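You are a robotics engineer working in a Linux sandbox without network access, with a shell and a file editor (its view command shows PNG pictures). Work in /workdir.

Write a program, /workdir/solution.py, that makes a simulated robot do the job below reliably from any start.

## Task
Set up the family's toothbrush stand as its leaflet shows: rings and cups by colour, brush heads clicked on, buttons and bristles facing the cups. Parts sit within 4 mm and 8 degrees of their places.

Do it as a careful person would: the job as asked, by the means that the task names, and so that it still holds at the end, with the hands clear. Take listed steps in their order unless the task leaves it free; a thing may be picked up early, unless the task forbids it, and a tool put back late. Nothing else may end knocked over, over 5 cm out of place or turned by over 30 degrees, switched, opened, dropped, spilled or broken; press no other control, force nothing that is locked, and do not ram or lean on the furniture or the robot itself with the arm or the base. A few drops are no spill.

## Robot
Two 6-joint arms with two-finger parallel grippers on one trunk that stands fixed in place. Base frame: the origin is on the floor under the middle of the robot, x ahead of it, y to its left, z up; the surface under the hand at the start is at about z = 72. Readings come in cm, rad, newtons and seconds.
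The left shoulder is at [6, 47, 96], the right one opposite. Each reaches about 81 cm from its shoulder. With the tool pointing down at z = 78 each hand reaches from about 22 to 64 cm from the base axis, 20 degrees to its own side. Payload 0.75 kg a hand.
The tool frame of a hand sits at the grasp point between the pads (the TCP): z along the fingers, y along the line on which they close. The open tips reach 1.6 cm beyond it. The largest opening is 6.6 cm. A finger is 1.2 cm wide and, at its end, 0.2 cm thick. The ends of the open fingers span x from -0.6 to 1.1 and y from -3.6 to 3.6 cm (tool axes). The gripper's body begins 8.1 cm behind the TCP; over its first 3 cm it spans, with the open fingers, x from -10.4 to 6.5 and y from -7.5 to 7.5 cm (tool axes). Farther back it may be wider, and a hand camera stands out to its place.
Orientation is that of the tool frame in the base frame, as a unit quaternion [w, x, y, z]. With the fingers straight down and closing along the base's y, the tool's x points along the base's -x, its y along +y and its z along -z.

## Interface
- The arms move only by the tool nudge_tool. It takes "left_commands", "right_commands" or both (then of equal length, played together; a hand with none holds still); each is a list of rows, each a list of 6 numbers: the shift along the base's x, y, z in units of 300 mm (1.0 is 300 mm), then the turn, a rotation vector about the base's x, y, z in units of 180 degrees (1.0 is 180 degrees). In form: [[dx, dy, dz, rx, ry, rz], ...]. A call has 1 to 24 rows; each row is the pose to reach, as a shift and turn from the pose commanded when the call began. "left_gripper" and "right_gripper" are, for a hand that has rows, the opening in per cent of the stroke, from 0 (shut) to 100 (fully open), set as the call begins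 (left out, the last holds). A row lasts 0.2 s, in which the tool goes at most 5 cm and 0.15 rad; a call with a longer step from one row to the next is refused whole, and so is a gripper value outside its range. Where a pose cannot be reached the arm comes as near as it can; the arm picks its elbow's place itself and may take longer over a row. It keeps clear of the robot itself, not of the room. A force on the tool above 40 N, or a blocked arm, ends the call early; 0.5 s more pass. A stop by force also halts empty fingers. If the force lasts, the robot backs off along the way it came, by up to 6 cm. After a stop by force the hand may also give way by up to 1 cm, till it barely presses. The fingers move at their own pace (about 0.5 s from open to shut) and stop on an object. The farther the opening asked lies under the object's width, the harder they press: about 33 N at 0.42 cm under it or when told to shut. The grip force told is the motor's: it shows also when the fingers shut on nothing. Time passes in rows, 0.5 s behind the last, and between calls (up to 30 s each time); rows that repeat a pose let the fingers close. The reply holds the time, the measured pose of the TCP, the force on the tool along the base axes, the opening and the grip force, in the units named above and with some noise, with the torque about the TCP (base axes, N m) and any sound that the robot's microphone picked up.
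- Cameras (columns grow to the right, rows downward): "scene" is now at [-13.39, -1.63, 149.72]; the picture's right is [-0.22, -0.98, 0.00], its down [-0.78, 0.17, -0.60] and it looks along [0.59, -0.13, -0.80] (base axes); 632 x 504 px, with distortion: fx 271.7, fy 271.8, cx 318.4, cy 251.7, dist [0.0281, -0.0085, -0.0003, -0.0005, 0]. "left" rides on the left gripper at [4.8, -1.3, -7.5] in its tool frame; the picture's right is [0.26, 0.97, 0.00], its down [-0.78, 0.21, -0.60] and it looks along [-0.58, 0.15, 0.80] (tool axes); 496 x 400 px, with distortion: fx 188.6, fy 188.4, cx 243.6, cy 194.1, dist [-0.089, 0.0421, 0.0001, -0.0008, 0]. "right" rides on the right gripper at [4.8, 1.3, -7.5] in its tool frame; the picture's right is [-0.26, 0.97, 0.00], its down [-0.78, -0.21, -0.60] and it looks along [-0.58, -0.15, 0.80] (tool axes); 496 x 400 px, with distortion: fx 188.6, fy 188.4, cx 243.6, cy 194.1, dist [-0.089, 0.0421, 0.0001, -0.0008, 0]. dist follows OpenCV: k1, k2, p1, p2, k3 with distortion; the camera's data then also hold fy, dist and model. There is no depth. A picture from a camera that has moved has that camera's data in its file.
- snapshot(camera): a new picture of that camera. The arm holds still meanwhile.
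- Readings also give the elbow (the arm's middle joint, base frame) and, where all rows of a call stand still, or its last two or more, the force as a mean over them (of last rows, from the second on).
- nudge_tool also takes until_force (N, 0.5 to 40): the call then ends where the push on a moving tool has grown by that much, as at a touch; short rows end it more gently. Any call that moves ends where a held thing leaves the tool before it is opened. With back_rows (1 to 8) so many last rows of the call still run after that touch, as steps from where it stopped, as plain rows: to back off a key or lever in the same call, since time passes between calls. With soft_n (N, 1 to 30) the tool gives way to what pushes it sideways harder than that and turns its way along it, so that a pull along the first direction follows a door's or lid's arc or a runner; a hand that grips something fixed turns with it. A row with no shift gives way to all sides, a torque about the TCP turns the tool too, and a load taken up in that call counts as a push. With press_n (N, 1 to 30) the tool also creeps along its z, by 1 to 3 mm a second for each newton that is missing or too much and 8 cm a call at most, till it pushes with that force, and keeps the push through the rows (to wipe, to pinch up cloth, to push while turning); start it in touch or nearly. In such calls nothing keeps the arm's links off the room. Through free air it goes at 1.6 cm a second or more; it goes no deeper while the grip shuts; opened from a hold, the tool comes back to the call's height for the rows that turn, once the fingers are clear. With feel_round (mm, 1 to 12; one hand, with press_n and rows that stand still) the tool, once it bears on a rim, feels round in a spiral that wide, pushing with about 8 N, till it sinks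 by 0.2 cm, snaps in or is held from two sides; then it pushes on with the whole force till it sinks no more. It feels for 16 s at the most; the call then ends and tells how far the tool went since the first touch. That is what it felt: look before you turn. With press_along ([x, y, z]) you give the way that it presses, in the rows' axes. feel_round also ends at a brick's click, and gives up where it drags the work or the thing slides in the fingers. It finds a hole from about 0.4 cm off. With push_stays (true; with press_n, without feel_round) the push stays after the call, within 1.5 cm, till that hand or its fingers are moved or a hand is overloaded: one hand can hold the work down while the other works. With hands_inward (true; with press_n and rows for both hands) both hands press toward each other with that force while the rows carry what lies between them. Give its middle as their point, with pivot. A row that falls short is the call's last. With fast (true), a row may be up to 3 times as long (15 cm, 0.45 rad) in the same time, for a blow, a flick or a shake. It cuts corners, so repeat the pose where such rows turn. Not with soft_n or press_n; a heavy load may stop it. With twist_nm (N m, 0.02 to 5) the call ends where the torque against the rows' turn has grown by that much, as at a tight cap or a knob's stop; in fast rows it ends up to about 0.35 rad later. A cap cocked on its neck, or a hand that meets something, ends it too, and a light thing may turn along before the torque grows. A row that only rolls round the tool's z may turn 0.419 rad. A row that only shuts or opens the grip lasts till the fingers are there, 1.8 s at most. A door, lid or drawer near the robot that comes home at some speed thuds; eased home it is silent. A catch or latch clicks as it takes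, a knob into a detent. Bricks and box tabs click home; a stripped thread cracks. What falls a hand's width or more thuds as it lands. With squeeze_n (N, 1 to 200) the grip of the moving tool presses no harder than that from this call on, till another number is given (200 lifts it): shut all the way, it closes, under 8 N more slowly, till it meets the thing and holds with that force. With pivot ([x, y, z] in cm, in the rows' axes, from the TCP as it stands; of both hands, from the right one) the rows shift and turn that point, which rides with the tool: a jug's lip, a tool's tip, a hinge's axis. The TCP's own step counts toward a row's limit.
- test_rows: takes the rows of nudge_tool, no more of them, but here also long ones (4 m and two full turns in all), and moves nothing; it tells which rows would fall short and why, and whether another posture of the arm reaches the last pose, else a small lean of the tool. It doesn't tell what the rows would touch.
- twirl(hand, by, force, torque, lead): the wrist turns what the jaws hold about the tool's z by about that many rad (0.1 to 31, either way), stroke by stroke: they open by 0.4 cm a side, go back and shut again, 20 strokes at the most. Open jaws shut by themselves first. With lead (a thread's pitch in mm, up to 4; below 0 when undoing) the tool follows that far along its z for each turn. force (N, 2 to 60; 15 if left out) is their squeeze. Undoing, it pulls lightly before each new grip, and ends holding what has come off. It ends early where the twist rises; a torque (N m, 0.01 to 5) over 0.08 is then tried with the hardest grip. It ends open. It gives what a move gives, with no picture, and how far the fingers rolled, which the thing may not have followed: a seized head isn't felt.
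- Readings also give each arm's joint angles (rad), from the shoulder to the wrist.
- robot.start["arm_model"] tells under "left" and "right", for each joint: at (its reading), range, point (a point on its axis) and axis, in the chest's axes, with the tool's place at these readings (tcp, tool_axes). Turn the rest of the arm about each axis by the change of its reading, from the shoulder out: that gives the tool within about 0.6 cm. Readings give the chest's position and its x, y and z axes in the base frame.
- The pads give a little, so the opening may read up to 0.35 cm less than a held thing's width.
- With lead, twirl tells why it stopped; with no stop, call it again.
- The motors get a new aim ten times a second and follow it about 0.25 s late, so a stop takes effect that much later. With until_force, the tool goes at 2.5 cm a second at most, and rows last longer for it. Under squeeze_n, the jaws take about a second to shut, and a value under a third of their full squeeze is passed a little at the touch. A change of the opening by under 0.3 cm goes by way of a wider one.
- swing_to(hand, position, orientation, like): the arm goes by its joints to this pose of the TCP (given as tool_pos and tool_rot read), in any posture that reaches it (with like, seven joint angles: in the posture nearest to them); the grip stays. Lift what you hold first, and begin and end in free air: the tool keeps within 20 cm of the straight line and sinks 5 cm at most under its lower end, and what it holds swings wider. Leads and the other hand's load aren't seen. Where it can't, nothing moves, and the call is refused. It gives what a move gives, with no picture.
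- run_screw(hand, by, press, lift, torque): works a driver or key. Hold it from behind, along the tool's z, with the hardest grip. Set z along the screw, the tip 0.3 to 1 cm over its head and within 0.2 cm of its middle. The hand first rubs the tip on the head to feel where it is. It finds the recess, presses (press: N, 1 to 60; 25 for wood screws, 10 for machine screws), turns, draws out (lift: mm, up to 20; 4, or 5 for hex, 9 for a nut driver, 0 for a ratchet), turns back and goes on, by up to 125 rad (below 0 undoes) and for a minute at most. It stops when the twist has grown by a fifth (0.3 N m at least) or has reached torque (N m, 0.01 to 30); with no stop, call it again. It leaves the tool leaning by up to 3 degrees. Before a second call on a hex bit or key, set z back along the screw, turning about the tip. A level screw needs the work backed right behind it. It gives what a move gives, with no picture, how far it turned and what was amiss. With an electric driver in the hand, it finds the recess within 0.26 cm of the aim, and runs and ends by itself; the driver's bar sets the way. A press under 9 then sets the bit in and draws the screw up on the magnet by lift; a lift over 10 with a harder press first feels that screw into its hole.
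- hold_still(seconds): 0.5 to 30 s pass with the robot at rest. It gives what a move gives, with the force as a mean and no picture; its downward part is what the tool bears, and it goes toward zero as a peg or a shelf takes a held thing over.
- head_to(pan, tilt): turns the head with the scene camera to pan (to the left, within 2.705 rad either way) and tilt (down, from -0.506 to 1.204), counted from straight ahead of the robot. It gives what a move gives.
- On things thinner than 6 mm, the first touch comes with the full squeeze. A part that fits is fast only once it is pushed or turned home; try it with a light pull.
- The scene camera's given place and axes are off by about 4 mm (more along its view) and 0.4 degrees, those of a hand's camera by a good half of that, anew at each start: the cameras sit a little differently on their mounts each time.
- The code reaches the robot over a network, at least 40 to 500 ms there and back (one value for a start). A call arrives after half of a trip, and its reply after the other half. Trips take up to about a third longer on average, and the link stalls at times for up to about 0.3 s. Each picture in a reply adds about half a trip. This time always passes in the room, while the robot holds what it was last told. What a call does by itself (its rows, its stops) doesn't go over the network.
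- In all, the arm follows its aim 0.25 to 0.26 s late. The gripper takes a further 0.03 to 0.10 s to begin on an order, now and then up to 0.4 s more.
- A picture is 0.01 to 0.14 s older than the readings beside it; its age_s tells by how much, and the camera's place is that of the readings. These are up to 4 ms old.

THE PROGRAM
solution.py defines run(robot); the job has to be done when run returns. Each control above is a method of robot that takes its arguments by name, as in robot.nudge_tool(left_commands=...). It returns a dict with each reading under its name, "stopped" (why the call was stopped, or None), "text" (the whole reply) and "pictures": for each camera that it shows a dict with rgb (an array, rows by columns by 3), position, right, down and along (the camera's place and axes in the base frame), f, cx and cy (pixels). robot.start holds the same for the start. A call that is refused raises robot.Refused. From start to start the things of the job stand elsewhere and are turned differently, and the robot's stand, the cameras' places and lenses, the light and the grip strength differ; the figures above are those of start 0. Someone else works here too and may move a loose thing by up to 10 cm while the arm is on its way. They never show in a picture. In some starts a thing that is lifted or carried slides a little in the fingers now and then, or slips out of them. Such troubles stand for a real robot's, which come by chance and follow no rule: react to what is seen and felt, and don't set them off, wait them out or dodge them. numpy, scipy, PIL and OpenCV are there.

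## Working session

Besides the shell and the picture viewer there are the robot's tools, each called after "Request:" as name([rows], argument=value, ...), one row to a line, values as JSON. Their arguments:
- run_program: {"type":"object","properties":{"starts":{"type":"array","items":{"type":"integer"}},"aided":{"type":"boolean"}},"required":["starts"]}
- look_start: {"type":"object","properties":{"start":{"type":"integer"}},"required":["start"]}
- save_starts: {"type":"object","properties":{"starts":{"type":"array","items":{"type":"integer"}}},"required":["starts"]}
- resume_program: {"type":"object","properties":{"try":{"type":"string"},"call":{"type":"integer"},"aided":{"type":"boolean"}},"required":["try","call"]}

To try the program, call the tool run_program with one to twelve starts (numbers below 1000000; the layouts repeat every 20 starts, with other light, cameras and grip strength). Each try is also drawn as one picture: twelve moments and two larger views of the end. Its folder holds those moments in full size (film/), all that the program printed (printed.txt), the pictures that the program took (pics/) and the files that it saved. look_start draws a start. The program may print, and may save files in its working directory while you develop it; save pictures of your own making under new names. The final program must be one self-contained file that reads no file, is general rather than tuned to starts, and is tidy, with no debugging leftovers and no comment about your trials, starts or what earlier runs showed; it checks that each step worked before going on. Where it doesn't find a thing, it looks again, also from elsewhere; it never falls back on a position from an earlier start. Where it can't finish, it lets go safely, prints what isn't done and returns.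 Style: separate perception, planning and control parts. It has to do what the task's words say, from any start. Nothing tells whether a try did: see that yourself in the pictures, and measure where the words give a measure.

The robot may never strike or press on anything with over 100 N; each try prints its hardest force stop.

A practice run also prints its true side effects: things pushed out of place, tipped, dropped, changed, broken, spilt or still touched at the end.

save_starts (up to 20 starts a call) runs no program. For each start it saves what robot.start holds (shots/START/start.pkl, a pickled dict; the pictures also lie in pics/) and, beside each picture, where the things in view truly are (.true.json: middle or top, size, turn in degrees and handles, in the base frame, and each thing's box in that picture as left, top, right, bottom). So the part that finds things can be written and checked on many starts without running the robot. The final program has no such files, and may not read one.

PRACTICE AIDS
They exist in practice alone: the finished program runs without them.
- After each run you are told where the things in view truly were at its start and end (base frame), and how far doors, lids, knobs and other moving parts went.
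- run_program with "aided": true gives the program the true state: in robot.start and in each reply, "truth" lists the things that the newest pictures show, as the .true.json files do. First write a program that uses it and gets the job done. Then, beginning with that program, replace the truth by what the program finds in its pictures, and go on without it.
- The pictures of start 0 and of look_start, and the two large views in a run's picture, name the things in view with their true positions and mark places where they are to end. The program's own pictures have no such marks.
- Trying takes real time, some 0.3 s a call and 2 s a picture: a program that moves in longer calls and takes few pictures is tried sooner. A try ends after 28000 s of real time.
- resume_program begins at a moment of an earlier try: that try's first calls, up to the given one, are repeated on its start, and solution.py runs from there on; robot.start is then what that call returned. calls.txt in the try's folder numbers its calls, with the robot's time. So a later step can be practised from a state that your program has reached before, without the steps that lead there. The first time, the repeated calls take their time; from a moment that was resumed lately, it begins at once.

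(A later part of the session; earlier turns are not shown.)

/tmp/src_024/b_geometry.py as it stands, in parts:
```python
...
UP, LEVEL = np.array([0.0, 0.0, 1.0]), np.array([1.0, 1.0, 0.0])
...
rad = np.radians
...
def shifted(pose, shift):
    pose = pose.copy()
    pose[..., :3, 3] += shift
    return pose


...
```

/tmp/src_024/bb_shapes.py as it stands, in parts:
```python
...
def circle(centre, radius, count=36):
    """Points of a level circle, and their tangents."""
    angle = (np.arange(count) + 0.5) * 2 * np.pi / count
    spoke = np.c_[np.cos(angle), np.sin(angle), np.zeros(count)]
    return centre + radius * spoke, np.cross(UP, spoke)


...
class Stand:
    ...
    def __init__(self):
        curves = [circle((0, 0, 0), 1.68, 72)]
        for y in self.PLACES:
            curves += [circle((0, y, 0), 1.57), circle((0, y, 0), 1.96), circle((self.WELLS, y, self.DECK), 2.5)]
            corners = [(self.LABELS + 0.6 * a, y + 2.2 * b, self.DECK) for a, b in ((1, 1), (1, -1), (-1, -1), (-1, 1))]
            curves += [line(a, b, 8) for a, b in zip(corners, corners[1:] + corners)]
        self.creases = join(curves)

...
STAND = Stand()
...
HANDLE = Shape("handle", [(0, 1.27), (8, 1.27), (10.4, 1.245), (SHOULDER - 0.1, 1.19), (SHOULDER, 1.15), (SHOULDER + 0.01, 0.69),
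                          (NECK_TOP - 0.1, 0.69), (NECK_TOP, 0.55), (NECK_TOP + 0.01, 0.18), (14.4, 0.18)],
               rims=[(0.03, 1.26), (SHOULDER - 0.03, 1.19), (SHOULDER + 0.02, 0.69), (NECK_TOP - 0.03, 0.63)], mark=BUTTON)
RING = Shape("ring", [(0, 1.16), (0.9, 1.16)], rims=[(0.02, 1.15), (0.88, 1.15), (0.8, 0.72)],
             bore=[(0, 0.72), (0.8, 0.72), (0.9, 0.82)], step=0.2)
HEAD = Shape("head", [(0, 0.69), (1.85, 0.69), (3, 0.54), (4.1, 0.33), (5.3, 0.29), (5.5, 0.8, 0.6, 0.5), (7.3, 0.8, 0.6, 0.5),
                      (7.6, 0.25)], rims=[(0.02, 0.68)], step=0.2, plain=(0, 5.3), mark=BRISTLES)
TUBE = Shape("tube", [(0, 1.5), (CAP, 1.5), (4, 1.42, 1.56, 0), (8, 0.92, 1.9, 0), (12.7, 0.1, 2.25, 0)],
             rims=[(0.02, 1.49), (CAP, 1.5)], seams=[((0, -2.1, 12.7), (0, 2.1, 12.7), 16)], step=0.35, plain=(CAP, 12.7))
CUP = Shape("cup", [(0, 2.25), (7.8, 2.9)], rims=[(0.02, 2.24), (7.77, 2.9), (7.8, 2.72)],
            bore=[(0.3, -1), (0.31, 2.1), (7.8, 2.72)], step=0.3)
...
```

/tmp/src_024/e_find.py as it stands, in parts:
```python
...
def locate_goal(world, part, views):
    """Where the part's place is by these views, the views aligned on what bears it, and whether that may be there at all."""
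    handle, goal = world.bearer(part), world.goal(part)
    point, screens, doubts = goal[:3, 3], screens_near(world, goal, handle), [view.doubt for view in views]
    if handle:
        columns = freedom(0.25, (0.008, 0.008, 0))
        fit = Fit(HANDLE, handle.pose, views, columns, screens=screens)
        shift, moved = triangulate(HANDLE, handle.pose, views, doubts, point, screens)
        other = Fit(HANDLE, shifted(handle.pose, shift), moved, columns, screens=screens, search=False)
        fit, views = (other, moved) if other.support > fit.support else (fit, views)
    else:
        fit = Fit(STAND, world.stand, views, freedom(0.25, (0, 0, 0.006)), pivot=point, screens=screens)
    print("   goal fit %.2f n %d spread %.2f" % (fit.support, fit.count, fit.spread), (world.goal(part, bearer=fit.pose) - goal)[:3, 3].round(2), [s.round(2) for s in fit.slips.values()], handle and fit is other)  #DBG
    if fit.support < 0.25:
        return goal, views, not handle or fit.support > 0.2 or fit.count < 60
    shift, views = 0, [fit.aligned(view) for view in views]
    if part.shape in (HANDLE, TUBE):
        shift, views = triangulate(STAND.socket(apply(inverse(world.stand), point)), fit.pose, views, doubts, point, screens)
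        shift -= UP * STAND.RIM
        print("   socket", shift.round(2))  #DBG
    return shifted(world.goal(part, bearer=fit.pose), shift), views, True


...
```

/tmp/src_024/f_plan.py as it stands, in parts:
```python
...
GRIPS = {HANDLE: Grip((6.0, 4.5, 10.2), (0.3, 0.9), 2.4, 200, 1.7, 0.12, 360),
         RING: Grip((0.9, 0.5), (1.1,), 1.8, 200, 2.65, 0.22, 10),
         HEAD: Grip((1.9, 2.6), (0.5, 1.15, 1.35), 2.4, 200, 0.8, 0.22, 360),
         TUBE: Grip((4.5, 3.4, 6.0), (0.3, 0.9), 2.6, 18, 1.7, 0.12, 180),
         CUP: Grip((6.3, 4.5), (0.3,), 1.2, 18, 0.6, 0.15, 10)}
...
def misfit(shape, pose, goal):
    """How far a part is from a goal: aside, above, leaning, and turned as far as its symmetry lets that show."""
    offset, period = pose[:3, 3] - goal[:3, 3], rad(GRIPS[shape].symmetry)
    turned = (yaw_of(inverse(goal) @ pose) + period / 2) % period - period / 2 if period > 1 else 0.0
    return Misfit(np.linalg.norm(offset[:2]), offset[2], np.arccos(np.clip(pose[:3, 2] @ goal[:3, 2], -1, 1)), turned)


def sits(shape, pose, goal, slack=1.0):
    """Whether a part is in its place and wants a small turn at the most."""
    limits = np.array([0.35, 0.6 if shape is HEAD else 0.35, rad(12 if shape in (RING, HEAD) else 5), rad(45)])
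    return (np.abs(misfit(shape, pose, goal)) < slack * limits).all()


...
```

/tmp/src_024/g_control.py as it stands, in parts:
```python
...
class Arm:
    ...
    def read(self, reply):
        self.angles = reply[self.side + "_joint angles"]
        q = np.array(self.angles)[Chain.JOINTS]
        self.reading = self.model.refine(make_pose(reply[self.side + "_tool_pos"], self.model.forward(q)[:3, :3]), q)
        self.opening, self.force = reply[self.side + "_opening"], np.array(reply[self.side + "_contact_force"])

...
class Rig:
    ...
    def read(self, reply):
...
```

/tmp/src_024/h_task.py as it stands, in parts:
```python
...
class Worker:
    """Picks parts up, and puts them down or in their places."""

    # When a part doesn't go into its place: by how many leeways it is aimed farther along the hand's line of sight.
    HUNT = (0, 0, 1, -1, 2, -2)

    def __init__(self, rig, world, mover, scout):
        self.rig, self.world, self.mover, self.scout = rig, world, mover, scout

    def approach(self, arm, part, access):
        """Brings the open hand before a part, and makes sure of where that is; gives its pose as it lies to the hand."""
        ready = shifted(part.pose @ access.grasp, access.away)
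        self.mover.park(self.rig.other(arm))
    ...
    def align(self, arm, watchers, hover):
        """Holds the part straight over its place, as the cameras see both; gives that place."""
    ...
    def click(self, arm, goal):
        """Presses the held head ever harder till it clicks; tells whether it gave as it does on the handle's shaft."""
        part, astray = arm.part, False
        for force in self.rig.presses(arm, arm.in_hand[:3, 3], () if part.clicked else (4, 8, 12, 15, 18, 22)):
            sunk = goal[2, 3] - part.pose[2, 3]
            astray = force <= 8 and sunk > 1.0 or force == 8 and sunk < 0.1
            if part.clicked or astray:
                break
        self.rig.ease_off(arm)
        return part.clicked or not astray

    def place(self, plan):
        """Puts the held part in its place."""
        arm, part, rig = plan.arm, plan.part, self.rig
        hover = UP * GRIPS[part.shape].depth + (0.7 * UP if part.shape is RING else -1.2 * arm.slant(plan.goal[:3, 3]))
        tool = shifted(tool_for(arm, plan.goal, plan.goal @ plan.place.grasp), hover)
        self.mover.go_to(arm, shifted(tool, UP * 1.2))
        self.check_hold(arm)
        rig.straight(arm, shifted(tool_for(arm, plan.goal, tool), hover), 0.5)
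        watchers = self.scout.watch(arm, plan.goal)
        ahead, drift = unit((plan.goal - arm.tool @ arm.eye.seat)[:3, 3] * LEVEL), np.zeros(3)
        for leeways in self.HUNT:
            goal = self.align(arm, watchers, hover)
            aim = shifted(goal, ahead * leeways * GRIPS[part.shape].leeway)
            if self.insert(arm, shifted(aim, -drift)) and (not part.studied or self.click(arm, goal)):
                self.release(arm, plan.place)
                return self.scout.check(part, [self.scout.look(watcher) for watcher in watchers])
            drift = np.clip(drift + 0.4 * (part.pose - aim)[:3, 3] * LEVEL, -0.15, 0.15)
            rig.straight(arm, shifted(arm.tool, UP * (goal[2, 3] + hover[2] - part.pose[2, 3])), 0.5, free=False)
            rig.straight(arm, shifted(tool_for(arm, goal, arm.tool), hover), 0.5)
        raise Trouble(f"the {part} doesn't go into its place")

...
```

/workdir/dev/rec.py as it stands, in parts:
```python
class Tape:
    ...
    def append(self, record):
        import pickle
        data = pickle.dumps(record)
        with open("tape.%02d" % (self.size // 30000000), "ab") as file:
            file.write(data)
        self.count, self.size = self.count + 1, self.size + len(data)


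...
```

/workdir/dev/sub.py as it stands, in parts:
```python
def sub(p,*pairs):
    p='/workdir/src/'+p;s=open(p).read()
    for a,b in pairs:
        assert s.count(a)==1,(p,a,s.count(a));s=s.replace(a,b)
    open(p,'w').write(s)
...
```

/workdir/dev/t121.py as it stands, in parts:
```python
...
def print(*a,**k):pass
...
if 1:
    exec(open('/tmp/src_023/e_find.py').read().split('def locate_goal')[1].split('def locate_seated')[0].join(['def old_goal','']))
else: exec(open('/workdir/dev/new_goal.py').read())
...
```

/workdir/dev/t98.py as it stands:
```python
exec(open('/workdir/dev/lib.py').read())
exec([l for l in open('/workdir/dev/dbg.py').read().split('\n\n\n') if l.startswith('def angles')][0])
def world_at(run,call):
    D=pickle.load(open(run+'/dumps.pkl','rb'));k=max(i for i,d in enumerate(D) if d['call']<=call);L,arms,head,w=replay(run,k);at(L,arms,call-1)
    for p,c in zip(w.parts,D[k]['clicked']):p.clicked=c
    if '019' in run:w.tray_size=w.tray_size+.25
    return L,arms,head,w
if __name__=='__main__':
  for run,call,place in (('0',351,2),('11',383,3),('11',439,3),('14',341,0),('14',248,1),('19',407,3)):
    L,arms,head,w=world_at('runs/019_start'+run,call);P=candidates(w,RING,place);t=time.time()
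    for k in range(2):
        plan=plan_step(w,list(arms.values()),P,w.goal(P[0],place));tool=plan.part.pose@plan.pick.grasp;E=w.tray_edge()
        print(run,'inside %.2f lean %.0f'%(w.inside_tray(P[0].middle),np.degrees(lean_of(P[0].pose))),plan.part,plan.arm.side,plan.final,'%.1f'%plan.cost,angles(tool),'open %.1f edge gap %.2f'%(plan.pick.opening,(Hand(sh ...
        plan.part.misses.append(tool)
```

```bash
cd /workdir; export OMP_NUM_THREADS=1 OPENBLAS_NUM_THREADS=1; awk '/^pink cup/{f=1} f' runs/024_start151/log.txt | grep -v "glide\|at grasp\|gripped" | cut -c1-150; echo; awk '/^blue cup 0 left/{f=1} f' runs/024_start150/log.txt | grep -v "glide 0\.\|at grasp\|gripped\|held" | cut -c1-150 | head -40
```

```text
pink cup 1 left final 0.4 h-110 t35 h10 t35 1257.6 734
   seen 0.67 n 184 [-0.02  0.03 -0.12] lean 0.6 1270.0 742
   held 0.60 n 128 spread 0.04 [-0.22  0.05 -0.16] [ 0.6 -1.2 -0.4] 5.22  0.60 0.60
   held 0.59 n 128 spread 0.04 [ 0.05 -0.02  0.1 ] [ 0.4  0.8 -0.2] 5.26  0.59 0.56
   goal fit 0.42 n 706 spread 0.03 [0.05 0.04 0.03] [array([ 0.,  0., -0.]), array([-0.13, -0.02,  0.07])] None
   held 0.55 n 233 spread 0.02 [0.   0.   0.01] [-0.  0.  0.] 5.26  0.55 0.56
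   hover aside 0.14 above -0.08 lean 0.2 turn 0.0 1303.8 758
   down [ 1.3  1.2 -2.7] [-0.4  1.   1.4] 1310.1 763
   goal fit 0.47 n 775 spread 0.12 [-0.06  0.01  0.09] [array([0.02, 0.01, 0.02]), array([-0.06, -0.  ,  0.04])] None
   seat pink cup 0.63 mark 0.00 n 285 fronts 0 aside 0.09 above -0.38 lean 1.0 turn 0.0 1314.3 767
   goal fit 0.45 n 723 spread 0.12 [-0.12  0.01  0.12] [array([-0.03,  0.01,  0.05]), array([-0.04, -0.  ,  0.03])] None
   seat pink cup 0.67 mark 0.00 n 307 fronts 2 aside 0.30 above -0.44 lean 0.7 turn 0.0 1326.0 773
pink cup 1 left final 0.4 h11 t41 h10 t42 1326.0 773
   seen 0.64 n 158 [-0.06  0.05  0.07] lean 0.6 1332.2 780
   held 0.64 n 130 spread 0.03 [-0.15 -0.03 -0.21] [ 0.8 -0.7 -0.7] 5.26  0.64 0.64
   held 0.66 n 130 spread 0.03 [0.04 0.06 0.  ] [-0.1  0.2  0.1] 5.26  0.66 0.66
   goal fit 0.42 n 701 spread 0.03 [0.01 0.04 0.08] [array([0., 0., 0.]), array([-0.13, -0.02,  0.02])] None
   held 0.59 n 228 spread 0.02 [ 0.02 -0.01 -0.01] [-0.  -0.1  0. ] 5.26  0.59 0.59
   hover aside 0.08 above -0.13 lean 0.1 turn 0.0 1353.9 793
   down [-1.   1.4 -2.5] [-0.6  2.1 -1. ] 1360.2 798
   goal fit 0.47 n 771 spread 0.12 [-0.08  0.01  0.09] [array([0.02, 0.  , 0.03]), array([-0.08, -0.  ,  0.03])] None
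   seat pink cup 0.61 mark 0.00 n 287 fronts 0 aside 0.12 above -0.35 lean 0.9 turn 0.0 1364.3 802
   goal fit 0.46 n 723 spread 0.12 [-0.16  0.    0.14] [array([-0.04, -0.  ,  0.06]), array([-0.06,  0.01,  0.03])] None
   seat pink cup 0.69 mark 0.00 n 303 fronts 2 aside 0.28 above -0.50 lean 0.7 turn 0.0 1375.7 808
pink cup 1 left final 0.4 h11 t41 h10 t42 1375.7 808
   seen 0.67 n 158 [-0.11  0.04  0.12] lean 0.5 1381.9 815
   held 0.66 n 131 spread 0.03 [-0.12  0.08 -0.18] [ 0.2 -0.9 -0.1] 5.25  0.66 0.66
   held 0.62 n 131 spread 0.03 [-0.  0. -0.] [-0.  -0.1  0. ] 5.25  0.62 0.62
   goal fit 0.43 n 699 spread 0.03 [0.05 0.04 0.04] [array([ 0.,  0., -0.]), array([-0.14, -0.03,  0.07])] None
   held 0.59 n 231 spread 0.02 [ 0.04  0.01 -0.  ] [-0.1  0.1  0.1] 5.25  0.59 0.59
   hover aside 0.15 above 0.08 lean 0.2 turn 0.0 1401.7 827
   down [-0.4  1.3 -2. ] [ 0.4 -0.3 -0.8] 1408.0 832
   goal fit 0.46 n 772 spread 0.12 [-0.08  0.    0.1 ] [array([0.02, 0.  , 0.04]), array([-0.07, -0.  ,  0.02])] None
   seat pink cup 0.59 mark 0.00 n 283 fronts 0 aside 0.09 above -0.35 lean 1.2 turn 0.0 1412.1 836
   goal fit 0.44 n 721 spread 0.12 [-0.14  0.01  0.13] [array([-0.04, -0.01,  0.05]), array([-0.05,  0.01,  0.04])] None
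   seat pink cup 0.70 mark 0.00 n 302 fronts 2 aside 0.43 above -0.50 lean 0.6 turn 0.0 1423.5 842
pink cup 1 left final 0.4 h11 t42 h10 t42 1423.5 842
   seen 0.67 n 157 [-0.05  0.18  0.06] lean 0.9 1429.7 849
   held 0.64 n 127 spread 0.03 [ 0.01 -0.04 -0.34] [ 1.  -0.2 -0.9] 5.24  0.64 0.64
   held 0.59 n 126 spread 0.03 [ 0.02  0.01 -0.03] [ 0.1 -0.2 -0.1] 5.24  0.48 0.59
   goal fit 0.41 n 684 spread 0.03 [0.04 0.03 0.02] [array([ 0.,  0., -0.]), array([-0.11, -0.  ,  0.06])] None
   held 0.53 n 223 spread 0.02 [-0.   -0.    0.07] [-0.1 -0.8  0.1] 5.24  0.53 0.54
   hover aside 0.14 above 0.01 lean 1.0 turn 0.0 1449.5 861
   down [-0.8  2.1 -1.9] [-1.6  2.9 -1.2] 1455.7 866
   goal fit 0.45 n 755 spread 0.12 [-0.08  0.01  0.1 ] [array([-0.  ,  0.01,  0.04]), array([-0.05, -0.01,  0.03])] None
   seat pink cup 0.58 mark 0.00 n 289 fronts 0 aside 0.21 above -0.35 lean 0.9 turn 0.0 1459.9 870
green cup 2 left final 0.4 h-130 t35 h-10 t35 1459.9 870
   seen 0.61 n 184 [-0.06 -0.07 -0.1 ] lean 0.3 1482.9 882
   held 0.62 n 132 spread 0.04 [-0.1   0.1  -0.07] [ 0.   0.1 -0. ] 5.29  0.62 0.62
   held 0.60 n 130 spread 0.04 [-0.03 -0.1  -0.01] [ 0.7 -0.5 -0.5] 5.24  0.60 0.60
   goal fit 0.42 n 578 spread 0.03 [-0.07  0.14  0.13] [array([-0.,  0.,  0.]), array([-0.01,  0.1 , -0.04])] None
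   held 0.59 n 231 spread 0.02 [ 0.08  0.05 -0.05] [-0.2  0.2  0.1] 5.24  0.59 0.59
   hover aside 0.16 above 0.00 lean 0.4 turn 0.0 1523.0 899
   down [-2.   0.9 -2.2] [-1.1  1.8  0.1] 1529.2 904
   goal fit 0.41 n 656 spread 0.12 [-0.02 -0.02  0.03] [array([ 0.05,  0.18, -0.07]), array([-0.06, -0.19,  0.08])] None
   seat green cup 0.58 mark 0.00 n 285 fronts 0 aside 0.20 above -0.24 lean 0.8 turn 0.0 1533.3 908
blue cup 0 right staged 2.0 h-82 t36F h100 t50 1533.3 908
   seen 0.64 n 184 [ 0.03  0.06 -0.01] lean 0.2 1552.6 918
   held 0.67 n 112 spread 0.05 [ 0.03  0.01 -0.15] [ 0.1  2.4 -0.1] 5.36  0.67 0.67
   held 0.55 n 136 spread 0.03 [-0.11 -0.03  0.09] [ 0.3 -1.5 -0.4] 5.36  0.55 0.57
   staged 0.62 [ 0.13  0.3  -0.13] 1590.6 936
blue cup 0 left final 0.4 h-149 t35 h-70 t35 1590.6 936
   seen 0.63 n 184 [ 0.   -0.03 -0.11] lean 0.5 1607.5 946
   held 0.71 n 125 spread 0.04 [-0.16  0.09 -0.08] [-0.3 -0.8  0.2] 5.24  0.71 0.71
   held 0.67 n 128 spread 0.04 [ 0.11 -0.01  0.03] [ 0.2  1.1 -0.1] 5.25  0.67 0.67
   goal fit 0.42 n 486 spread 0.04 [ 0.13  0.02 -0.08] [array([ 0.01,  0.  , -0.  ]), array([-0.25, -0.07,  0.06])] None
   held 0.56 n 262 spread 0.02 [-0.06 -0.01  0.01] [ 0.2 -0.1 -0.1] 5.25  0.56 0.55
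   hover aside 0.10 above 0.03 lean 0.4 turn 0.0 1640.6 962
   down [-0.2 -1.8 -1.1] [-0.9  0.7 -0.2] 1647.1 967
   goal fit 0.44 n 480 spread 0.12 [-0.07 -0.05 -0.03] [array([ 0.1 ,  0.  , -0.09]), array([-0.15, -0.04,  0.07])] None
   seat blue cup 0.64 mark 0.00 n 312 fronts 0 aside 0.24 above -0.33 lean 0.6 turn 0.0 1651.2 971
yellow cup 3 right final 1.1 h140 t35 h70 t35 1651.2 971
   seen 0.60 n 183 [-0.08 -0.01 -0.12] lean 1.1 1666.0 980
   held 0.72 n 126 spread 0.04 [-0.19  0.12 -0.17] [-0.1 -1.1  0.1] 5.28  0.72 0.72
   held 0.61 n 126 spread 0.04 [ 0.02 -0.    0.01] [-0.1  0.1  0.1] 5.28  0.61 0.61
   goal fit 0.42 n 556 spread 0.04 [-0.11  0.08 -0.09] [array([-0.,  0., -0.]), array([0.1 , 0.02, 0.05])] None
   held 0.54 n 252 spread 0.02 [-0.01 -0.08  0.14] [ 0.2  0.7 -0.1] 5.28  0.54 0.55
   hover aside 0.31 above -0.04 lean 0.9 turn 0.0 1707.8 999
   goal fit 0.42 n 558 spread 0.04 [-0.11  0.03 -0.04] [array([-0., -0., -0.]), array([0.12, 0.06, 0.01])] None
   held 0.58 n 252 spread 0.02 [ 0.03  0.02 -0.02] [ 0.1  0.2 -0.1] 5.28  0.58 0.58
   hover aside 0.18 above -0.32 lean 0.0 turn 0.0 1710.0 1002
   down [-0.3  0.3  0.6] [-2.6 -1.9 -0.2] 1716.3 1007
   goal fit 0.42 n 592 spread 0.12 [ 0.    0.07 -0.04] [array([-0.05,  0.04, -0.04]), array([0.05, 0.  , 0.01])] None
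   seat yellow cup 0.67 mark 0.00 n 316 fronts 0 aside 0.09 above -0.25 lean 1.1 turn 0.0 1720.4 1011
   presence riG:4
The stand is set up.
MEMORY ['316152', '187124']

blue cup 0 left final 0.6 h70 t34 h-70 t35 1759.4 892
   seen 0.63 n 183 [-0.09  0.17 -0.02] lean 0.8 1776.8 900
   goal fit 0.35 n 535 spread 0.04 [-0.19  0.08  0.09] [array([-0.,  0.,  0.]), array([-0.06,  0.04, -0.02])] None
   hover aside 0.17 above 0.20 lean 0.2 turn 0.0 1823.8 918
   glide 0 [-1.1 -2.  -1.9] [-3.8  2.5  8.1]
   again [-0.1 -2.4  3.9] [-6.9  3.3 11.5]
   goal fit 0.37 n 534 spread 0.04 [-0.16  0.05  0.09] [array([-0., -0.,  0.]), array([-0.14,  0.06,  0.02])] None
   hover aside 0.48 above -0.06 lean 4.2 turn 0.0 1835.8 927
   goal fit 0.35 n 549 spread 0.04 [-0.19  0.12  0.17] [array([-0.,  0.,  0.]), array([-0.12,  0.01, -0.08])] None
   hover aside 0.20 above 0.16 lean 0.4 turn 0.0 1840.2 930
   glide 0 [ 0.1 -1.8 -1.8] [-3.9  3.6  9.2]
   again [ 0.6 -3.6  4.1] [-2.9  2.2  9.8]
   goal fit 0.36 n 546 spread 0.04 [-0.11  0.04  0.09] [array([ 0., -0.,  0.]), array([-0.18,  0.05, -0.02])] None
   hover aside 0.48 above 0.13 lean 4.2 turn 0.0 1852.8 939
   goal fit 0.36 n 578 spread 0.04 [-0.05  0.02  0.06] [array([ 0., -0.,  0.]), array([-0.23,  0.04, -0.  ])] None
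   hover aside 0.19 above 0.25 lean 0.8 turn 0.0 1857.4 942
   glide 0 [-0.8 -0.9 -1.9] [-4.6  3.4  9.2]
   again [-0.7 -2.4  4. ] [-4.8  3.  10.6]
   goal fit 0.35 n 566 spread 0.04 [-0.36  0.21  0.28] [array([-0.01,  0.  ,  0.01]), array([ 0.09, -0.06, -0.16])] None
   hover aside 0.46 above -0.23 lean 6.6 turn 0.0 1869.7 951
   goal fit 0.34 n 620 spread 0.04 [-0.37  0.26  0.28] [array([-0.01,  0.  ,  0.01]), array([ 0.05, -0.09, -0.13])] None
   hover aside 0.07 above 0.25 lean 0.4 turn 0.0 1875.7 954
   glide 0 [ 0.2  0.1 -3.8] [-2.8  2.   7. ]
   again [ 0.4 -1.4  2.2] [-2.1  1.1  8. ]
   down [ 2.1 -1.7  2.5] [-3.8  1.4  3.4] 1885.0 960
   goal fit 0.38 n 612 spread 0.12 [0.09 0.04 0.03] [array([ 0.14, -0.03,  0.04]), array([-0.08,  0.06, -0.02])] None
   seat blue cup 0.66 mark 0.00 n 341 fronts 0 aside 0.70 above 0.20 lean 13.6 turn 0.0 1889.7 964
blue cup 0 left final 5.1 h134 t31F h110 t42F 1889.7 964
   seen 0.66 n 175 [-0.1  -0.09  0.03] lean 0.2 1915.5 975
   goal fit 0.38 n 583 spread 0.05 [-0.16 -0.09  0.12] [array([-0., -0.,  0.]), array([-0.1 ,  0.09, -0.02])] None
   hover aside 0.29 above 0.01 lean 0.7 turn 0.0 1944.0 988
   glide 0 [-0.1 -0.4 -4.2] [-0.5  1.   4.4]
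   down [ 0.9 -0.3 -1.6] [-3.   1.6  0.3] 1952.2 993
   goal fit 0.45 n 677 spread 0.12 [-0.12  0.04  0.07] [array([ 0.04, -0.04,  0.03]), array([-0.12,  0.06,  0.02])] None
   seat blue cup 0.60 mark 0.00 n 316 fronts 0 aside 0.03 above -0.28 lean 1.1 turn 0.0 1956.6 997
yellow cup 3 right final 0.5 h-50 t36 h70 t35 1956.6 997
   seen 0.53 n 184 [-0.07  0.18 -0.06] lean 0.8 1976.5 1007
   goal fit 0.33 n 495 spread 0.04 [ 0.03  0.36 -0.22] [array([-0.,  0., -0.]), array([0.06, 0.06, 0.01])] None
   hover aside 0.15 above 0.54 lean 1.9 turn 0.0 2021.9 1026
   goal fit 0.31 n 482 spread 0.04 [ 0.04  0.3  -0.14] [array([-0.,  0., -0.]), array([ 0.11,  0.05, -0.06])] None
```

```bash
cd /workdir; export OMP_NUM_THREADS=1 OPENBLAS_NUM_THREADS=1; python3 - <<'E'
import re,glob,numpy as np
R={}
for f in glob.glob('runs/02[234]_*/log.txt'):
    for m in re.finditer(r'seat (?:\w+ )?(\w+) (\S+) mark (\S+) n (\d+) fronts (\d) aside (\S+) above (\S+) lean (\S+) turn (\S+)',open(f).read()):
        R.setdefault(m[1],[]).append([float(x) for x in (m[2],m[6],m[7],m[8])])
for k,X in R.items():
    X=np.array(X);print(k,len(X))
    for i,n in enumerate(('support','aside','above','lean')):print('  ',n,np.percentile(X[:,i],[0,1,5,50,95,99,100]).round(2))
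E
grep -l "hov_" dev/*.py; cat dev/t120.py 2>/dev/null | head -40
```

```text
handle 509
   support [0.38 0.4  0.43 0.51 0.59 0.61 0.65]
   aside [0.   0.01 0.04 0.16 0.33 0.44 0.6 ]
   above [-0.31 -0.28 -0.24 -0.05  0.17  0.23  0.3 ]
   lean [0.   0.1  0.2  0.7  1.5  1.89 2.  ]
ring 377
   support [0.44 0.49 0.52 0.61 0.68 0.69 0.73]
   aside [0.   0.01 0.02 0.05 0.11 0.14 0.2 ]
   above [-0.17 -0.15 -0.11 -0.05  0.02  0.06  0.11]
   lean [0.   0.2  0.4  1.9  5.32 6.97 7.7 ]
head 256
   support [0.38 0.46 0.51 0.63 0.73 0.76 0.79]
   aside [0.   0.01 0.01 0.04 0.11 0.18 0.21]
   above [-0.37 -0.35 -0.28 -0.18 -0.03  0.03  0.09]
   lean [0.   0.1  0.1  0.4  1.2  1.64 2.3 ]
tube 30
   support [0.53 0.54 0.56 0.62 0.67 0.69 0.69]
   aside [0.01 0.02 0.04 0.12 0.25 0.3  0.32]
   above [-0.25 -0.25 -0.24 -0.14 -0.02  0.    0.  ]
   lean [0.1  0.13 0.2  0.7  1.25 1.37 1.4 ]
cup 122
   support [0.48 0.48 0.52 0.6  0.67 0.7  0.7 ]
   aside [0.02 0.02 0.04 0.14 0.29 0.41 0.7 ]
   above [-0.5  -0.49 -0.35 -0.24 -0.07  0.03  0.2 ]
   lean [ 0.2   0.32  0.5   1.    1.7   2.62 13.6 ]
dev/t120.py
dev/t121.py
dev/t123.py
# collects all hovers of a run into /tmp/hov_*.pkl
exec(open('/workdir/dev/t98.py').read().split("if __name__")[0])
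import re
for run in sorted(glob.glob('runs/%s_start*'%sys.argv[1]))[int(sys.argv[2])::2]:
    T=open(run+'/log.txt').read();L,arms,head,w0=replay(run,0);D=pickle.load(open(run+'/dumps.pkl','rb'));out=[]
    cur=None
    for l in T.split('\n'):
        m=re.match(r'(?:(\w+) )?(handle|ring|head|tube|cup) (\d) (left|right) (final|staged)',l)
        if m:cur=m.groups();first=int(l.split()[-1]);n=0
        if l.startswith('   hover'):
            call=int(l.split()[-1]);idx=[i for i in range(call-2,call) if L[i][0]=='snapshot']
            if L[idx[0]][1]['camera']!=cur[3]:idx=idx[1:]
            d=[d for d in D if d['call']<=first][-1]
            V=[view_at(L,arms,head,i) for i in idx]
            for v in V[1:]:v.doubt=.25
            for v,i in zip(V,idx):v.screens=[sc for o in arms.values() if o.side!=L[i][1]['camera'] for sc in o.screens(True)]
            truth_=sum((L[i][2]['truth'] for i in idx),[])
            for v in V:v.jpg=cv2.imencode('.png',v.rgb)[1];v.rgb=None
            out.append(dict(run=run[-3:],call=call,n=n,what=cur,views=V,dump=d,truth=truth_,line=l));n+=1
    pickle.dump(out,open('/tmp/hov_%s.pkl'%run[-3:],'wb'));print(run,len(out),flush=True)
```

```bash
cd /workdir; export OMP_NUM_THREADS=1 OPENBLAS_NUM_THREADS=1; df -h /tmp | tail -1; du -sh /tmp/hov_121.pkl; (python3 dev/t120.py 024 0 & python3 dev/t120.py 024 1; wait) | tr '\n' ' '
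python3 - <<'E'
exec(open('/workdir/dev/sub.py').read())
sub('h_task.py',("force == 8 and sunk < 0.1","force == 8 and sunk < -0.15"))
sub('f_plan.py',('''    """Whether a part is in its place and wants a small turn at the most."""
    limits = np.array([0.35, 0.6 if shape is HEAD else 0.35, rad(12 if shape in (RING, HEAD) else 5), rad(45)])
    return (np.abs(misfit(shape, pose, goal)) < slack * limits).all()''','''    """Whether a part is in its place and wants a small turn at the most.  It may seem to lie deeper than it can."""
    limits = np.array([0.35, 0.6 if shape is HEAD else 0.35, rad(12 if shape in (RING, HEAD) else 5), rad(45)])
    miss = misfit(shape, pose, goal)
    return (np.abs(miss._replace(above=max(miss.above, miss.above / -2))) < slack * limits).all()'''))
E
cp src/e_find.py /tmp/e.py; cp src/bb_shapes.py /tmp/bb.py
sed -i 's#/tmp/src_023#/tmp/src_024#' dev/t121.py dev/t123.py
python3 - <<'E'
exec(open('/workdir/dev/sub.py').read())
sub('e_find.py',("    if part.shape in (HANDLE, TUBE):","    if not handle:"),("shift -= UP * STAND.RIM","shift -= UP * STAND.RIM * (part.shape is not CUP)"))
sub('bb_shapes.py',("circle((self.WELLS, y, self.DECK), 2.5)","circle((self.WELLS, y, self.DECK), 2.5, 72)"))
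E
time (python3 dev/t121.py cup 0 & python3 dev/t121.py cup 1; wait); python3 dev/t122.py 2.5
```

```text
/dev/vda        252G  8.8G   73G  11% /
18M	/tmp/hov_121.pkl
runs/024_start138 19 runs/024_start137 30 runs/024_start143 29 runs/024_start140 33 runs/024_start146 21 runs/024_start144 28 runs/024_start150 33 runs/024_start155 29 runs/024_start147 42 runs/024_start151 29 cup 162
  old median [ 0.62  0.15 -1.97  0.54] sd [1.05 0.98 1.02 0.05] >2mm 28 >3mm 3
  new median [ 0.57  0.27 -1.52  0.53] sd [1.02 0.91 0.87 0.05] >2mm 24 >3mm 5
    ('104', 1030, 'cup', 0, 0) [-0.07 -0.73 -1.8   0.32] [ 1.66 -2.03 -0.71  0.25] [ 0.47 -0.18  0.22]
    ('125', 959, 'cup', 2, 0) [ 2.47 -1.98 -3.92  0.43] [ 2.96 -1.93 -4.47  0.43] [-1.98  1.9   1.13]
    ('125', 962, 'cup', 2, 1) [ 2.63 -2.21 -3.1   0.43] [ 2.89 -2.18 -3.3   0.43] [-2.11  1.75  0.99]
    ('125', 1091, 'cup', 3, 0) [ 1.85 -2.03 -2.49  0.61] [ 1.8  -2.28 -2.28  0.6 ] [-1.38  4.    0.01]
    ('125', 1094, 'cup', 3, 1) [ 2.01 -2.13 -2.86  0.57] [ 1.88 -2.37 -2.3   0.58] [-1.34  3.58 -0.13]
    ('109', 1150, 'cup', 2, 0) [ 2.59 -0.19 -1.98  0.49] [ 2.77 -0.06 -2.01  0.49] [-0.33  0.58 -0.12]
    ('109', 1252, 'cup', 3, 0) [ 1.81  2.21 -2.52  0.49] [ 1.81  2.21 -2.52  0.49] [0. 0. 0.]
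    ('109', 1255, 'cup', 3, 1) [ 1.54 -1.96  0.46  0.47] [ 2.74 -0.81 -2.25  0.5 ] [-1.23  2.78 -0.19]
    ('114', 893, 'cup', 0, 1) [ 2.9   1.35 -3.09  0.53] [ 2.64  2.01 -2.34  0.54] [-0.63 -1.07  1.62]
    ('119', 1208, 'cup', 0, 0) [ 3.14  0.96 -2.23  0.57] [ 3.04  2.24 -1.64  0.54] [-0.63 -0.98 -0.51]
    ('122', 823, 'cup', 1, 0) [ 3.11  1.7  -2.08  0.46] [ 3.25  1.1  -1.26  0.44] [-3.22 -0.2   0.56]
    ('122', 917, 'cup', 0, 0) [ 3.42  0.13 -2.22  0.54] [ 3.41  0.29 -1.8   0.53] [-2.35 -1.34 -0.98]
    ('122', 920, 'cup', 0, 1) [ 3.7   1.41 -2.25  0.6 ] [ 3.8   1.43 -2.16  0.57] [-2.11 -1.35 -0.67]
    ('136', 691, 'cup', 1, 0) [ 2.25  1.04 -3.28  0.52] [ 2.73  1.02 -3.25  0.51] [-0.56  0.11  1.44]
    ('150', 918, 'cup', 0, 0) [ 3.83  1.15 -2.98  0.58] [ 3.48  2.84 -2.11  0.57] [-1.62  0.34  0.49]
    ('150', 927, 'cup', 0, 1) [ 3.59  0.04 -2.37  0.6 ] [ 3.01  1.09 -1.46  0.59] [-0.8  -0.46 -0.4 ]
    ('150', 954, 'cup', 0, 6) [ 2.56  1.33 -2.25  0.56] [ 2.04  2.2  -1.55  0.56] [0.03 0.13 0.46]
real	0m37.681s
user	1m6.807s
sys	0m1.090s
```

```bash
cd /workdir; export OMP_NUM_THREADS=1 OPENBLAS_NUM_THREADS=1; cp /tmp/e.py src/e_find.py; cp /tmp/bb.py src/bb_shapes.py
python3 - <<'E'
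exec(open('/workdir/dev/sub.py').read())
sub('h_task.py',('''    # When a part doesn't go into its place: by how many leeways it is aimed farther along the hand's line of sight.
    HUNT = (0, 0, 1, -1, 2, -2)''','''    # While a part doesn't go into its place: by how many leeways it is aimed along and across the hand's line of sight.
    HUNT = ((0, 0), (0, 0), (1, 0), (-1, 0), (0, 1.3), (0, -1.3), (2, 0), (-2, 0))'''),
('''        for leeways in self.HUNT:
            goal = self.align(arm, watchers, hover)
            aim = shifted(goal, ahead * leeways * GRIPS[part.shape].leeway)''','''        for along, across in self.HUNT:
            goal = self.align(arm, watchers, hover)
            aim = shifted(goal, (along * ahead + across * np.cross(UP, ahead)) * GRIPS[part.shape].leeway)'''))
E
cat src/b_geometry.py; sed -n 14,148p src/bb_shapes.py
```

```text
# ======================================================================================
# Geometry and kinematics
# ======================================================================================

UP, LEVEL = np.array([0.0, 0.0, 1.0]), np.array([1.0, 1.0, 0.0])
SIDES = ("left", "right")
STROKE = 6.6
rad = np.radians


class Trouble(Exception):
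    """A step did not go as planned."""


class Doubt(Trouble):
    """Things may not be where they are thought to be."""


def unit(v):
    return v / np.maximum(np.linalg.norm(v, axis=-1, keepdims=True), 1e-12)


def wrap(angle):
    return (angle + np.pi) % (2 * np.pi) - np.pi


def rotation(vector):
    return cv2.Rodrigues(np.asarray(vector, float))[0]


def rotation_vector(matrix):
    return Rotation.from_matrix(matrix).as_rotvec()


def make_pose(position=(0, 0, 0), turn=None):
    pose = np.eye(4)
    pose[:3, 3] = position
    if turn is not None:
        pose[:3, :3] = turn
    return pose


def upright(position, yaw=0.0):
    return make_pose(position, rotation(UP * yaw))


def inverse(pose):
    return make_pose(-pose[:3, :3].T @ pose[:3, 3], pose[:3, :3].T)


def apply(pose, points):
    return np.asarray(points) @ pose[:3, :3].T + pose[:3, 3]


def shifted(pose, shift):
    pose = pose.copy()
    pose[..., :3, 3] += shift
    return pose


def twist(six):
    return make_pose(six[:3], rotation(six[3:]))


def difference(goal, pose):
    """Shift and turn, in the base's axes, that take pose to goal."""
    return np.r_[goal[:3, 3] - pose[:3, 3], rotation_vector(goal[:3, :3] @ pose[:3, :3].T)]


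def separation(a, b):
    return np.linalg.norm(a[:3, 3] - b[:3, 3])


def between(a, b, share):
    step = difference(b, a) * share
    return make_pose(a[:3, 3] + step[:3], rotation(step[3:]) @ a[:3, :3])


def yaw_of(pose):
    return np.arctan2(pose[1, 0] - pose[0, 1], pose[0, 0] + pose[1, 1])


def lean_of(pose):
    return np.arccos(np.clip(pose[2, 2], -1, 1))


def hand_turn(heading, tilt, roll=0.0):
    """Tool axes with the fingers tilted from straight down toward a compass heading."""
    return rotation(UP * heading) @ rotation([0, -tilt, 0]) @ np.diag([-1.0, 1.0, -1.0]) @ rotation(UP * roll)


class Chain:
    """Kinematics of one arm: three joints to a spherical wrist."""

    JOINTS = [0, 1, 3, 4, 5, 6]

    def __init__(self, model, chest):
        self.at = np.array(model["at"])[self.JOINTS]
        self.limits = np.array(model["range"])[self.JOINTS]
        self.points = apply(chest, np.array(model["point"])[self.JOINTS])
        self.axes = unit(np.array(model["axis"])[self.JOINTS]) @ chest[:3, :3].T
        axes = Rotation.from_matrix(np.array(model["tool_axes"]).T).as_matrix()
        self.tool = chest @ make_pose(model["tcp"], axes)
        self.tool, self.points, self.axes = self.frames(np.zeros(6))
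        self.at = np.zeros(6)

    @property
    def shoulder(self):
        return self.points[1]

    def corrected(self, zeros, shift):
        """The chain on a shifted base, with limits that also hold for joint readings that are off by these zeros."""
        chain = copy.copy(self)
        chain.tool, chain.points = shifted(self.tool, shift), self.points + shift
        chain.limits = self.limits + np.c_[np.maximum(zeros, 0), np.minimum(zeros, 0)]
        return chain

    def frames(self, q):
        """The tool's pose, and a point on and the direction of each joint's axis."""
        turn, shift = np.eye(3), np.zeros(3)
        points, axes = np.empty((6, 3)), np.empty((6, 3))
        for i in range(6):
            points[i], axes[i] = turn @ self.points[i] + shift, turn @ self.axes[i]
            step = rotation(axes[i] * (q[i] - self.at[i]))
            turn, shift = step @ turn, step @ (shift - points[i]) + points[i]
        return make_pose(shift, turn) @ self.tool, points, axes

    def forward(self, q):
        return self.frames(q)[0]

    def jacobian(self, q, point):
        _, points, axes = self.frames(q)
        return np.vstack([np.cross(axes, point - points).T, axes.T])

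    def solve(self, poses):
        """Joint angles for tool poses, with the elbow up and the wrist bent down; NaN out of reach."""
        upper, fore = self.points[2] - self.shoulder, self.points[4] - self.points[2]
        a, b, lead = np.linalg.norm(upper), np.linalg.norm(fore), np.arctan2(upper[0], upper[2])
        wrist = poses[..., :3, :] @ (inverse(self.tool) @ np.r_[self.points[4], 1]) - self.shoulder
        span = np.linalg.norm(wrist, axis=-1)
        span = np.where((span > 12) & (span < a + b - 0.01), span, np.nan)
        heading = np.arctan2(wrist[..., 1], wrist[..., 0])
        bend = np.arccos((span ** 2 - a * a - b * b) / (2 * a * b))
        pitch = np.arccos(wrist[..., 2] / span) - np.arctan2(b * np.sin(bend), a + b * np.cos(bend))
        cos, sin = np.cos(heading)[..., None], np.sin(heading)[..., None]
        x, y = cos * poses[..., 0, :] + sin * poses[..., 1, :], cos * poses[..., 1, :] - sin * poses[..., 0, :]
        cos, sin = np.cos(pitch + bend)[..., None], np.sin(pitch + bend)[..., None]
        x, z = cos * x - sin * poses[..., 2, :], sin * x + cos * poses[..., 2, :]
        q = [heading, pitch - lead, bend + lead, np.arctan2(y[..., 2], x[..., 2]),
             np.arccos(np.clip(z[..., 2], -1, 1)), np.arctan2(z[..., 1], -z[..., 0])]
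        return np.stack(q, -1) * np.sign(self.axes.sum(axis=1))

    def leeway(self, q):
        """How far joint angles are from the nearest limit."""
        return np.minimum(q - self.limits[:, 0], self.limits[:, 1] - q).min(axis=-1)

    def strain(self, q):
        """How near joint angles come to a stretched arm, a straight wrist or a limit; infinite if too near."""
        upper = self.points[2] - self.shoulder
        room = np.stack([q[..., 2] - np.arctan2(upper[0], upper[2]) - 0.25, q[..., 4] - 0.2, 2.0 - np.abs(q[..., 3]),
                         self.leeway(q) - 0.1], -1)
        cost = (np.maximum(1 - room / 0.45, 0) ** 2).sum(axis=-1) * 3 + 0.15 * q[..., 3] ** 2 - 60 * np.minimum(room[..., 3], 0)
        return np.where((room > [0, 0, 0, -0.06]).all(axis=-1), cost, np.inf)

    def refine(self, pose, q):
        """The exact joint angles for a pose that lies close to the one of q."""
        for _ in range(8):
            now = self.forward(q)
            error = difference(pose, now)
            if np.abs(error).max() < 1e-5:
                break
            jacobian = self.jacobian(q, now[:3, 3])
            jacobian[3:] *= 20
            error[3:] *= 20
            q = q + np.linalg.solve(jacobian.T @ jacobian + 1e-2 * np.eye(6), jacobian.T @ error)
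        return q
def line(a, b, count):
    a, b = np.array(a, float), np.array(b, float)
    share = (np.arange(count)[:, None] + 0.5) / count
    return a + (b - a) * share, np.tile(unit(b - a), (count, 1))


def join(curves):
    return tuple(np.vstack(part) for part in zip(*curves))


class Shape:
    """A stack of oval sections along z, with its foot at the origin and its front toward +x.

    A section is (z, radius) or (z, half depth, half width, forward offset).  rims are the
    circles (z, radius) and seams the straight lines that show as edges besides the outline.
    plain is the range of z in which the shape is smooth and of one colour.
    """

    def __init__(self, kind, sections, rims=(), seams=(), bore=None, step=0.25, plain=(0, 99), mark=None):
        self.kind, self.bore, self.plain, self.mark = kind, bore, plain, mark
        self.sections = np.array([s if len(s) == 4 else (s[0], s[1], s[1], 0) for s in sections], float)
        self.height = self.sections[-1, 0]
        self.radius = (self.sections[:, 1:3].max(axis=1) + np.abs(self.sections[:, 3])).max()
        self.middle = UP * self.height / 2
        self.extent = np.hypot(self.radius, self.height / 2)
        rows, slopes = [], []
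        for low, high in zip(self.sections, self.sections[1:]):
            if high[0] - low[0] > 0.3 and low[0] < plain[1]:
                count = max(3, int((high[0] - low[0]) / step))
                rows += [low + (high - low) * (i + 0.7) / (count + 0.4) for i in range(count)]
                slopes += [(high - low) / (high[0] - low[0])] * count
        self.rows, self.slopes = np.array(rows), np.array(slopes)
        self.creases = join([circle(UP * z, r, int(16 + 14 * r)) for z, r in rims] + [line(*s) for s in seams])
        self.cloud = self.skin(np.linspace(0, self.height, int(self.height / 0.6) + 2), int(4 + 7 * self.radius))

    def section_at(self, z):
        return [np.interp(z, self.sections[:, 0], self.sections[:, i]) for i in (1, 2, 3)]

    def skin(self, heights, count):
        angle = np.arange(count) * 2 * np.pi / count
        depth, width, offset = (v[:, None] for v in self.section_at(np.asarray(heights)))
        x, y = offset + depth * np.cos(angle), width * np.sin(angle)
        return np.stack([x, y, np.asarray(heights)[:, None] + 0 * x], -1).reshape(-1, 3)

    def distance(self, points):
        """About how far points lie outside the shape, taken as filled."""
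        z = points[..., 2]
        best = np.inf
        for level in (z, z - 0.8):
            level = np.clip(level, 0, self.height)
            depth, width, offset = self.section_at(level)
            x, y = points[..., 0] - offset, points[..., 1]
            side = np.hypot(x, y) * (1 - 1 / np.maximum(np.hypot(x / depth, y / width), 1e-6))
            side = np.where(side > 0, np.minimum(side, np.hypot(x, np.maximum(np.abs(y) - width, 0))), side)
            gap = np.abs(z - level)
            best = np.minimum(best, np.where(gap > 0, np.hypot(np.maximum(side, 0), gap), side))
        return best

    def contains(self, points, hollow, skin=0.04):
        z = points[..., 2]
        depth, width, offset = self.section_at(z)
        x, y = points[..., 0] - offset, points[..., 1]
        solid = (z > skin) & (z < self.height - skin) & (np.hypot(x / (depth - skin), y / (width - skin)) < 1)
        if hollow and self.bore:
            solid &= np.hypot(x, y) > np.interp(z, *zip(*self.bore)) + skin * (z > self.bore[0][0])
        return solid

    def hides(self, points, eye):
        """Which of the points the shape hides from the eye; both in the shape's frame."""
        way = unit(eye - points)
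        reach = 2 * self.extent * np.linspace(0.1, 1, 40) ** 2
        own = np.linalg.norm(points - self.middle, axis=1).max() < self.extent + 0.1
        if not own:
            level = np.maximum((way[:, :2] ** 2).sum(axis=1), 1e-6)
            nearest = np.clip(-(points[:, :2] * way[:, :2]).sum(axis=1) / level, 0, None)
            reach = nearest[:, None] + np.linspace(-1, 1, 15) * self.radius / np.sqrt(level)[:, None]
            reach = np.clip(reach, 0.15, np.linalg.norm(eye - points, axis=1)[:, None])
        return self.contains(points[:, None] + way[:, None] * np.atleast_2d(reach)[..., None], own).any(axis=1)

    def outline(self, eye):
        """Where the sight lines from the eye graze the shape: points and tangents."""
        z, depth, width, offset = self.rows.T
        _, d_depth, d_width, d_offset = self.slopes.T
        angle = np.linspace(0, 2 * np.pi, 49)[:, None]
        cos, sin, rise = np.cos(angle), np.sin(angle), eye[2] - z
        facing = (width * cos * (eye[0] - offset - depth * cos - (d_offset + d_depth * cos) * rise)
                  + depth * sin * (eye[1] - width * sin - d_width * sin * rise))
        k, i = np.nonzero(facing[:-1] * facing[1:] < 0)
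        at = (k + facing[k, i] / (facing[k, i] - facing[k + 1, i])) * 2 * np.pi / 48
        cos, sin = np.cos(at), np.sin(at)
        points = np.c_[offset[i] + depth[i] * cos, width[i] * sin, z[i]]
        return points, unit(np.c_[d_offset[i] + d_depth[i] * cos, d_width[i] * sin, np.ones(len(i))])

    def edges(self, eye):
        points, tangents = join([self.outline(eye), self.creases])
        seen = ~self.hides(points, eye)
        return points[seen], tangents[seen]


class Mark:
    """Patches of another colour that tell a part's front.

    Patches and what may hide them are studs that point forward (back, front, y, z, radius).  tone rates
    pixels from 0 to 1 as being of the mark, within a window (half width, half height, distance from the axis).
    slide: how far along the axis the mark may lie from where the part's outline puts it.
    """

    def __init__(self, patches, others, window, tone, slide):
        self.studs = np.array(patches + others, np.float32)
        self.patches, self.window, self.tone, self.slide = len(patches), window, tone, slide
        self.middle = UP * self.studs[:self.patches, 3].mean()

    def seen(self, eye, points):
        """Whether the sight lines through the points first meet a patch; all in the part's frame."""
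        back, front, y, z, radius = (self.studs - np.r_[eye[0], eye, 0]).astype(np.float32).T[..., None, None]
        dx, dy, dz = np.moveaxis(points - eye + 1e-6, -1, 0).astype(np.float32)
        square = dy * dy + dz * dz
        nearest = (y * dy + z * dz) / square
        depth = nearest ** 2 - (y * y + z * z - radius ** 2) / square
        half = np.sqrt(np.maximum(depth, 0))
        enter = np.maximum(nearest - half, np.minimum(back / dx, front / dx))
        enter[(depth < 0) | (enter > np.minimum(nearest + half, np.maximum(back / dx, front / dx)))] = np.inf
        return enter[:self.patches].min(axis=0) < enter[self.patches:].min(axis=0)


def darkness(rgb):
    light = rgb.sum(axis=-1)
    return 2.2 - 2.8 * light / np.percentile(light + 1, 80, axis=0)


def blueness(rgb):
    blue = (rgb[..., 2] - rgb[..., 0]) / (rgb[..., 0] + 100)
    return 1.8 * blue / max(np.percentile(blue, 96), 0.05) - 0.15
```

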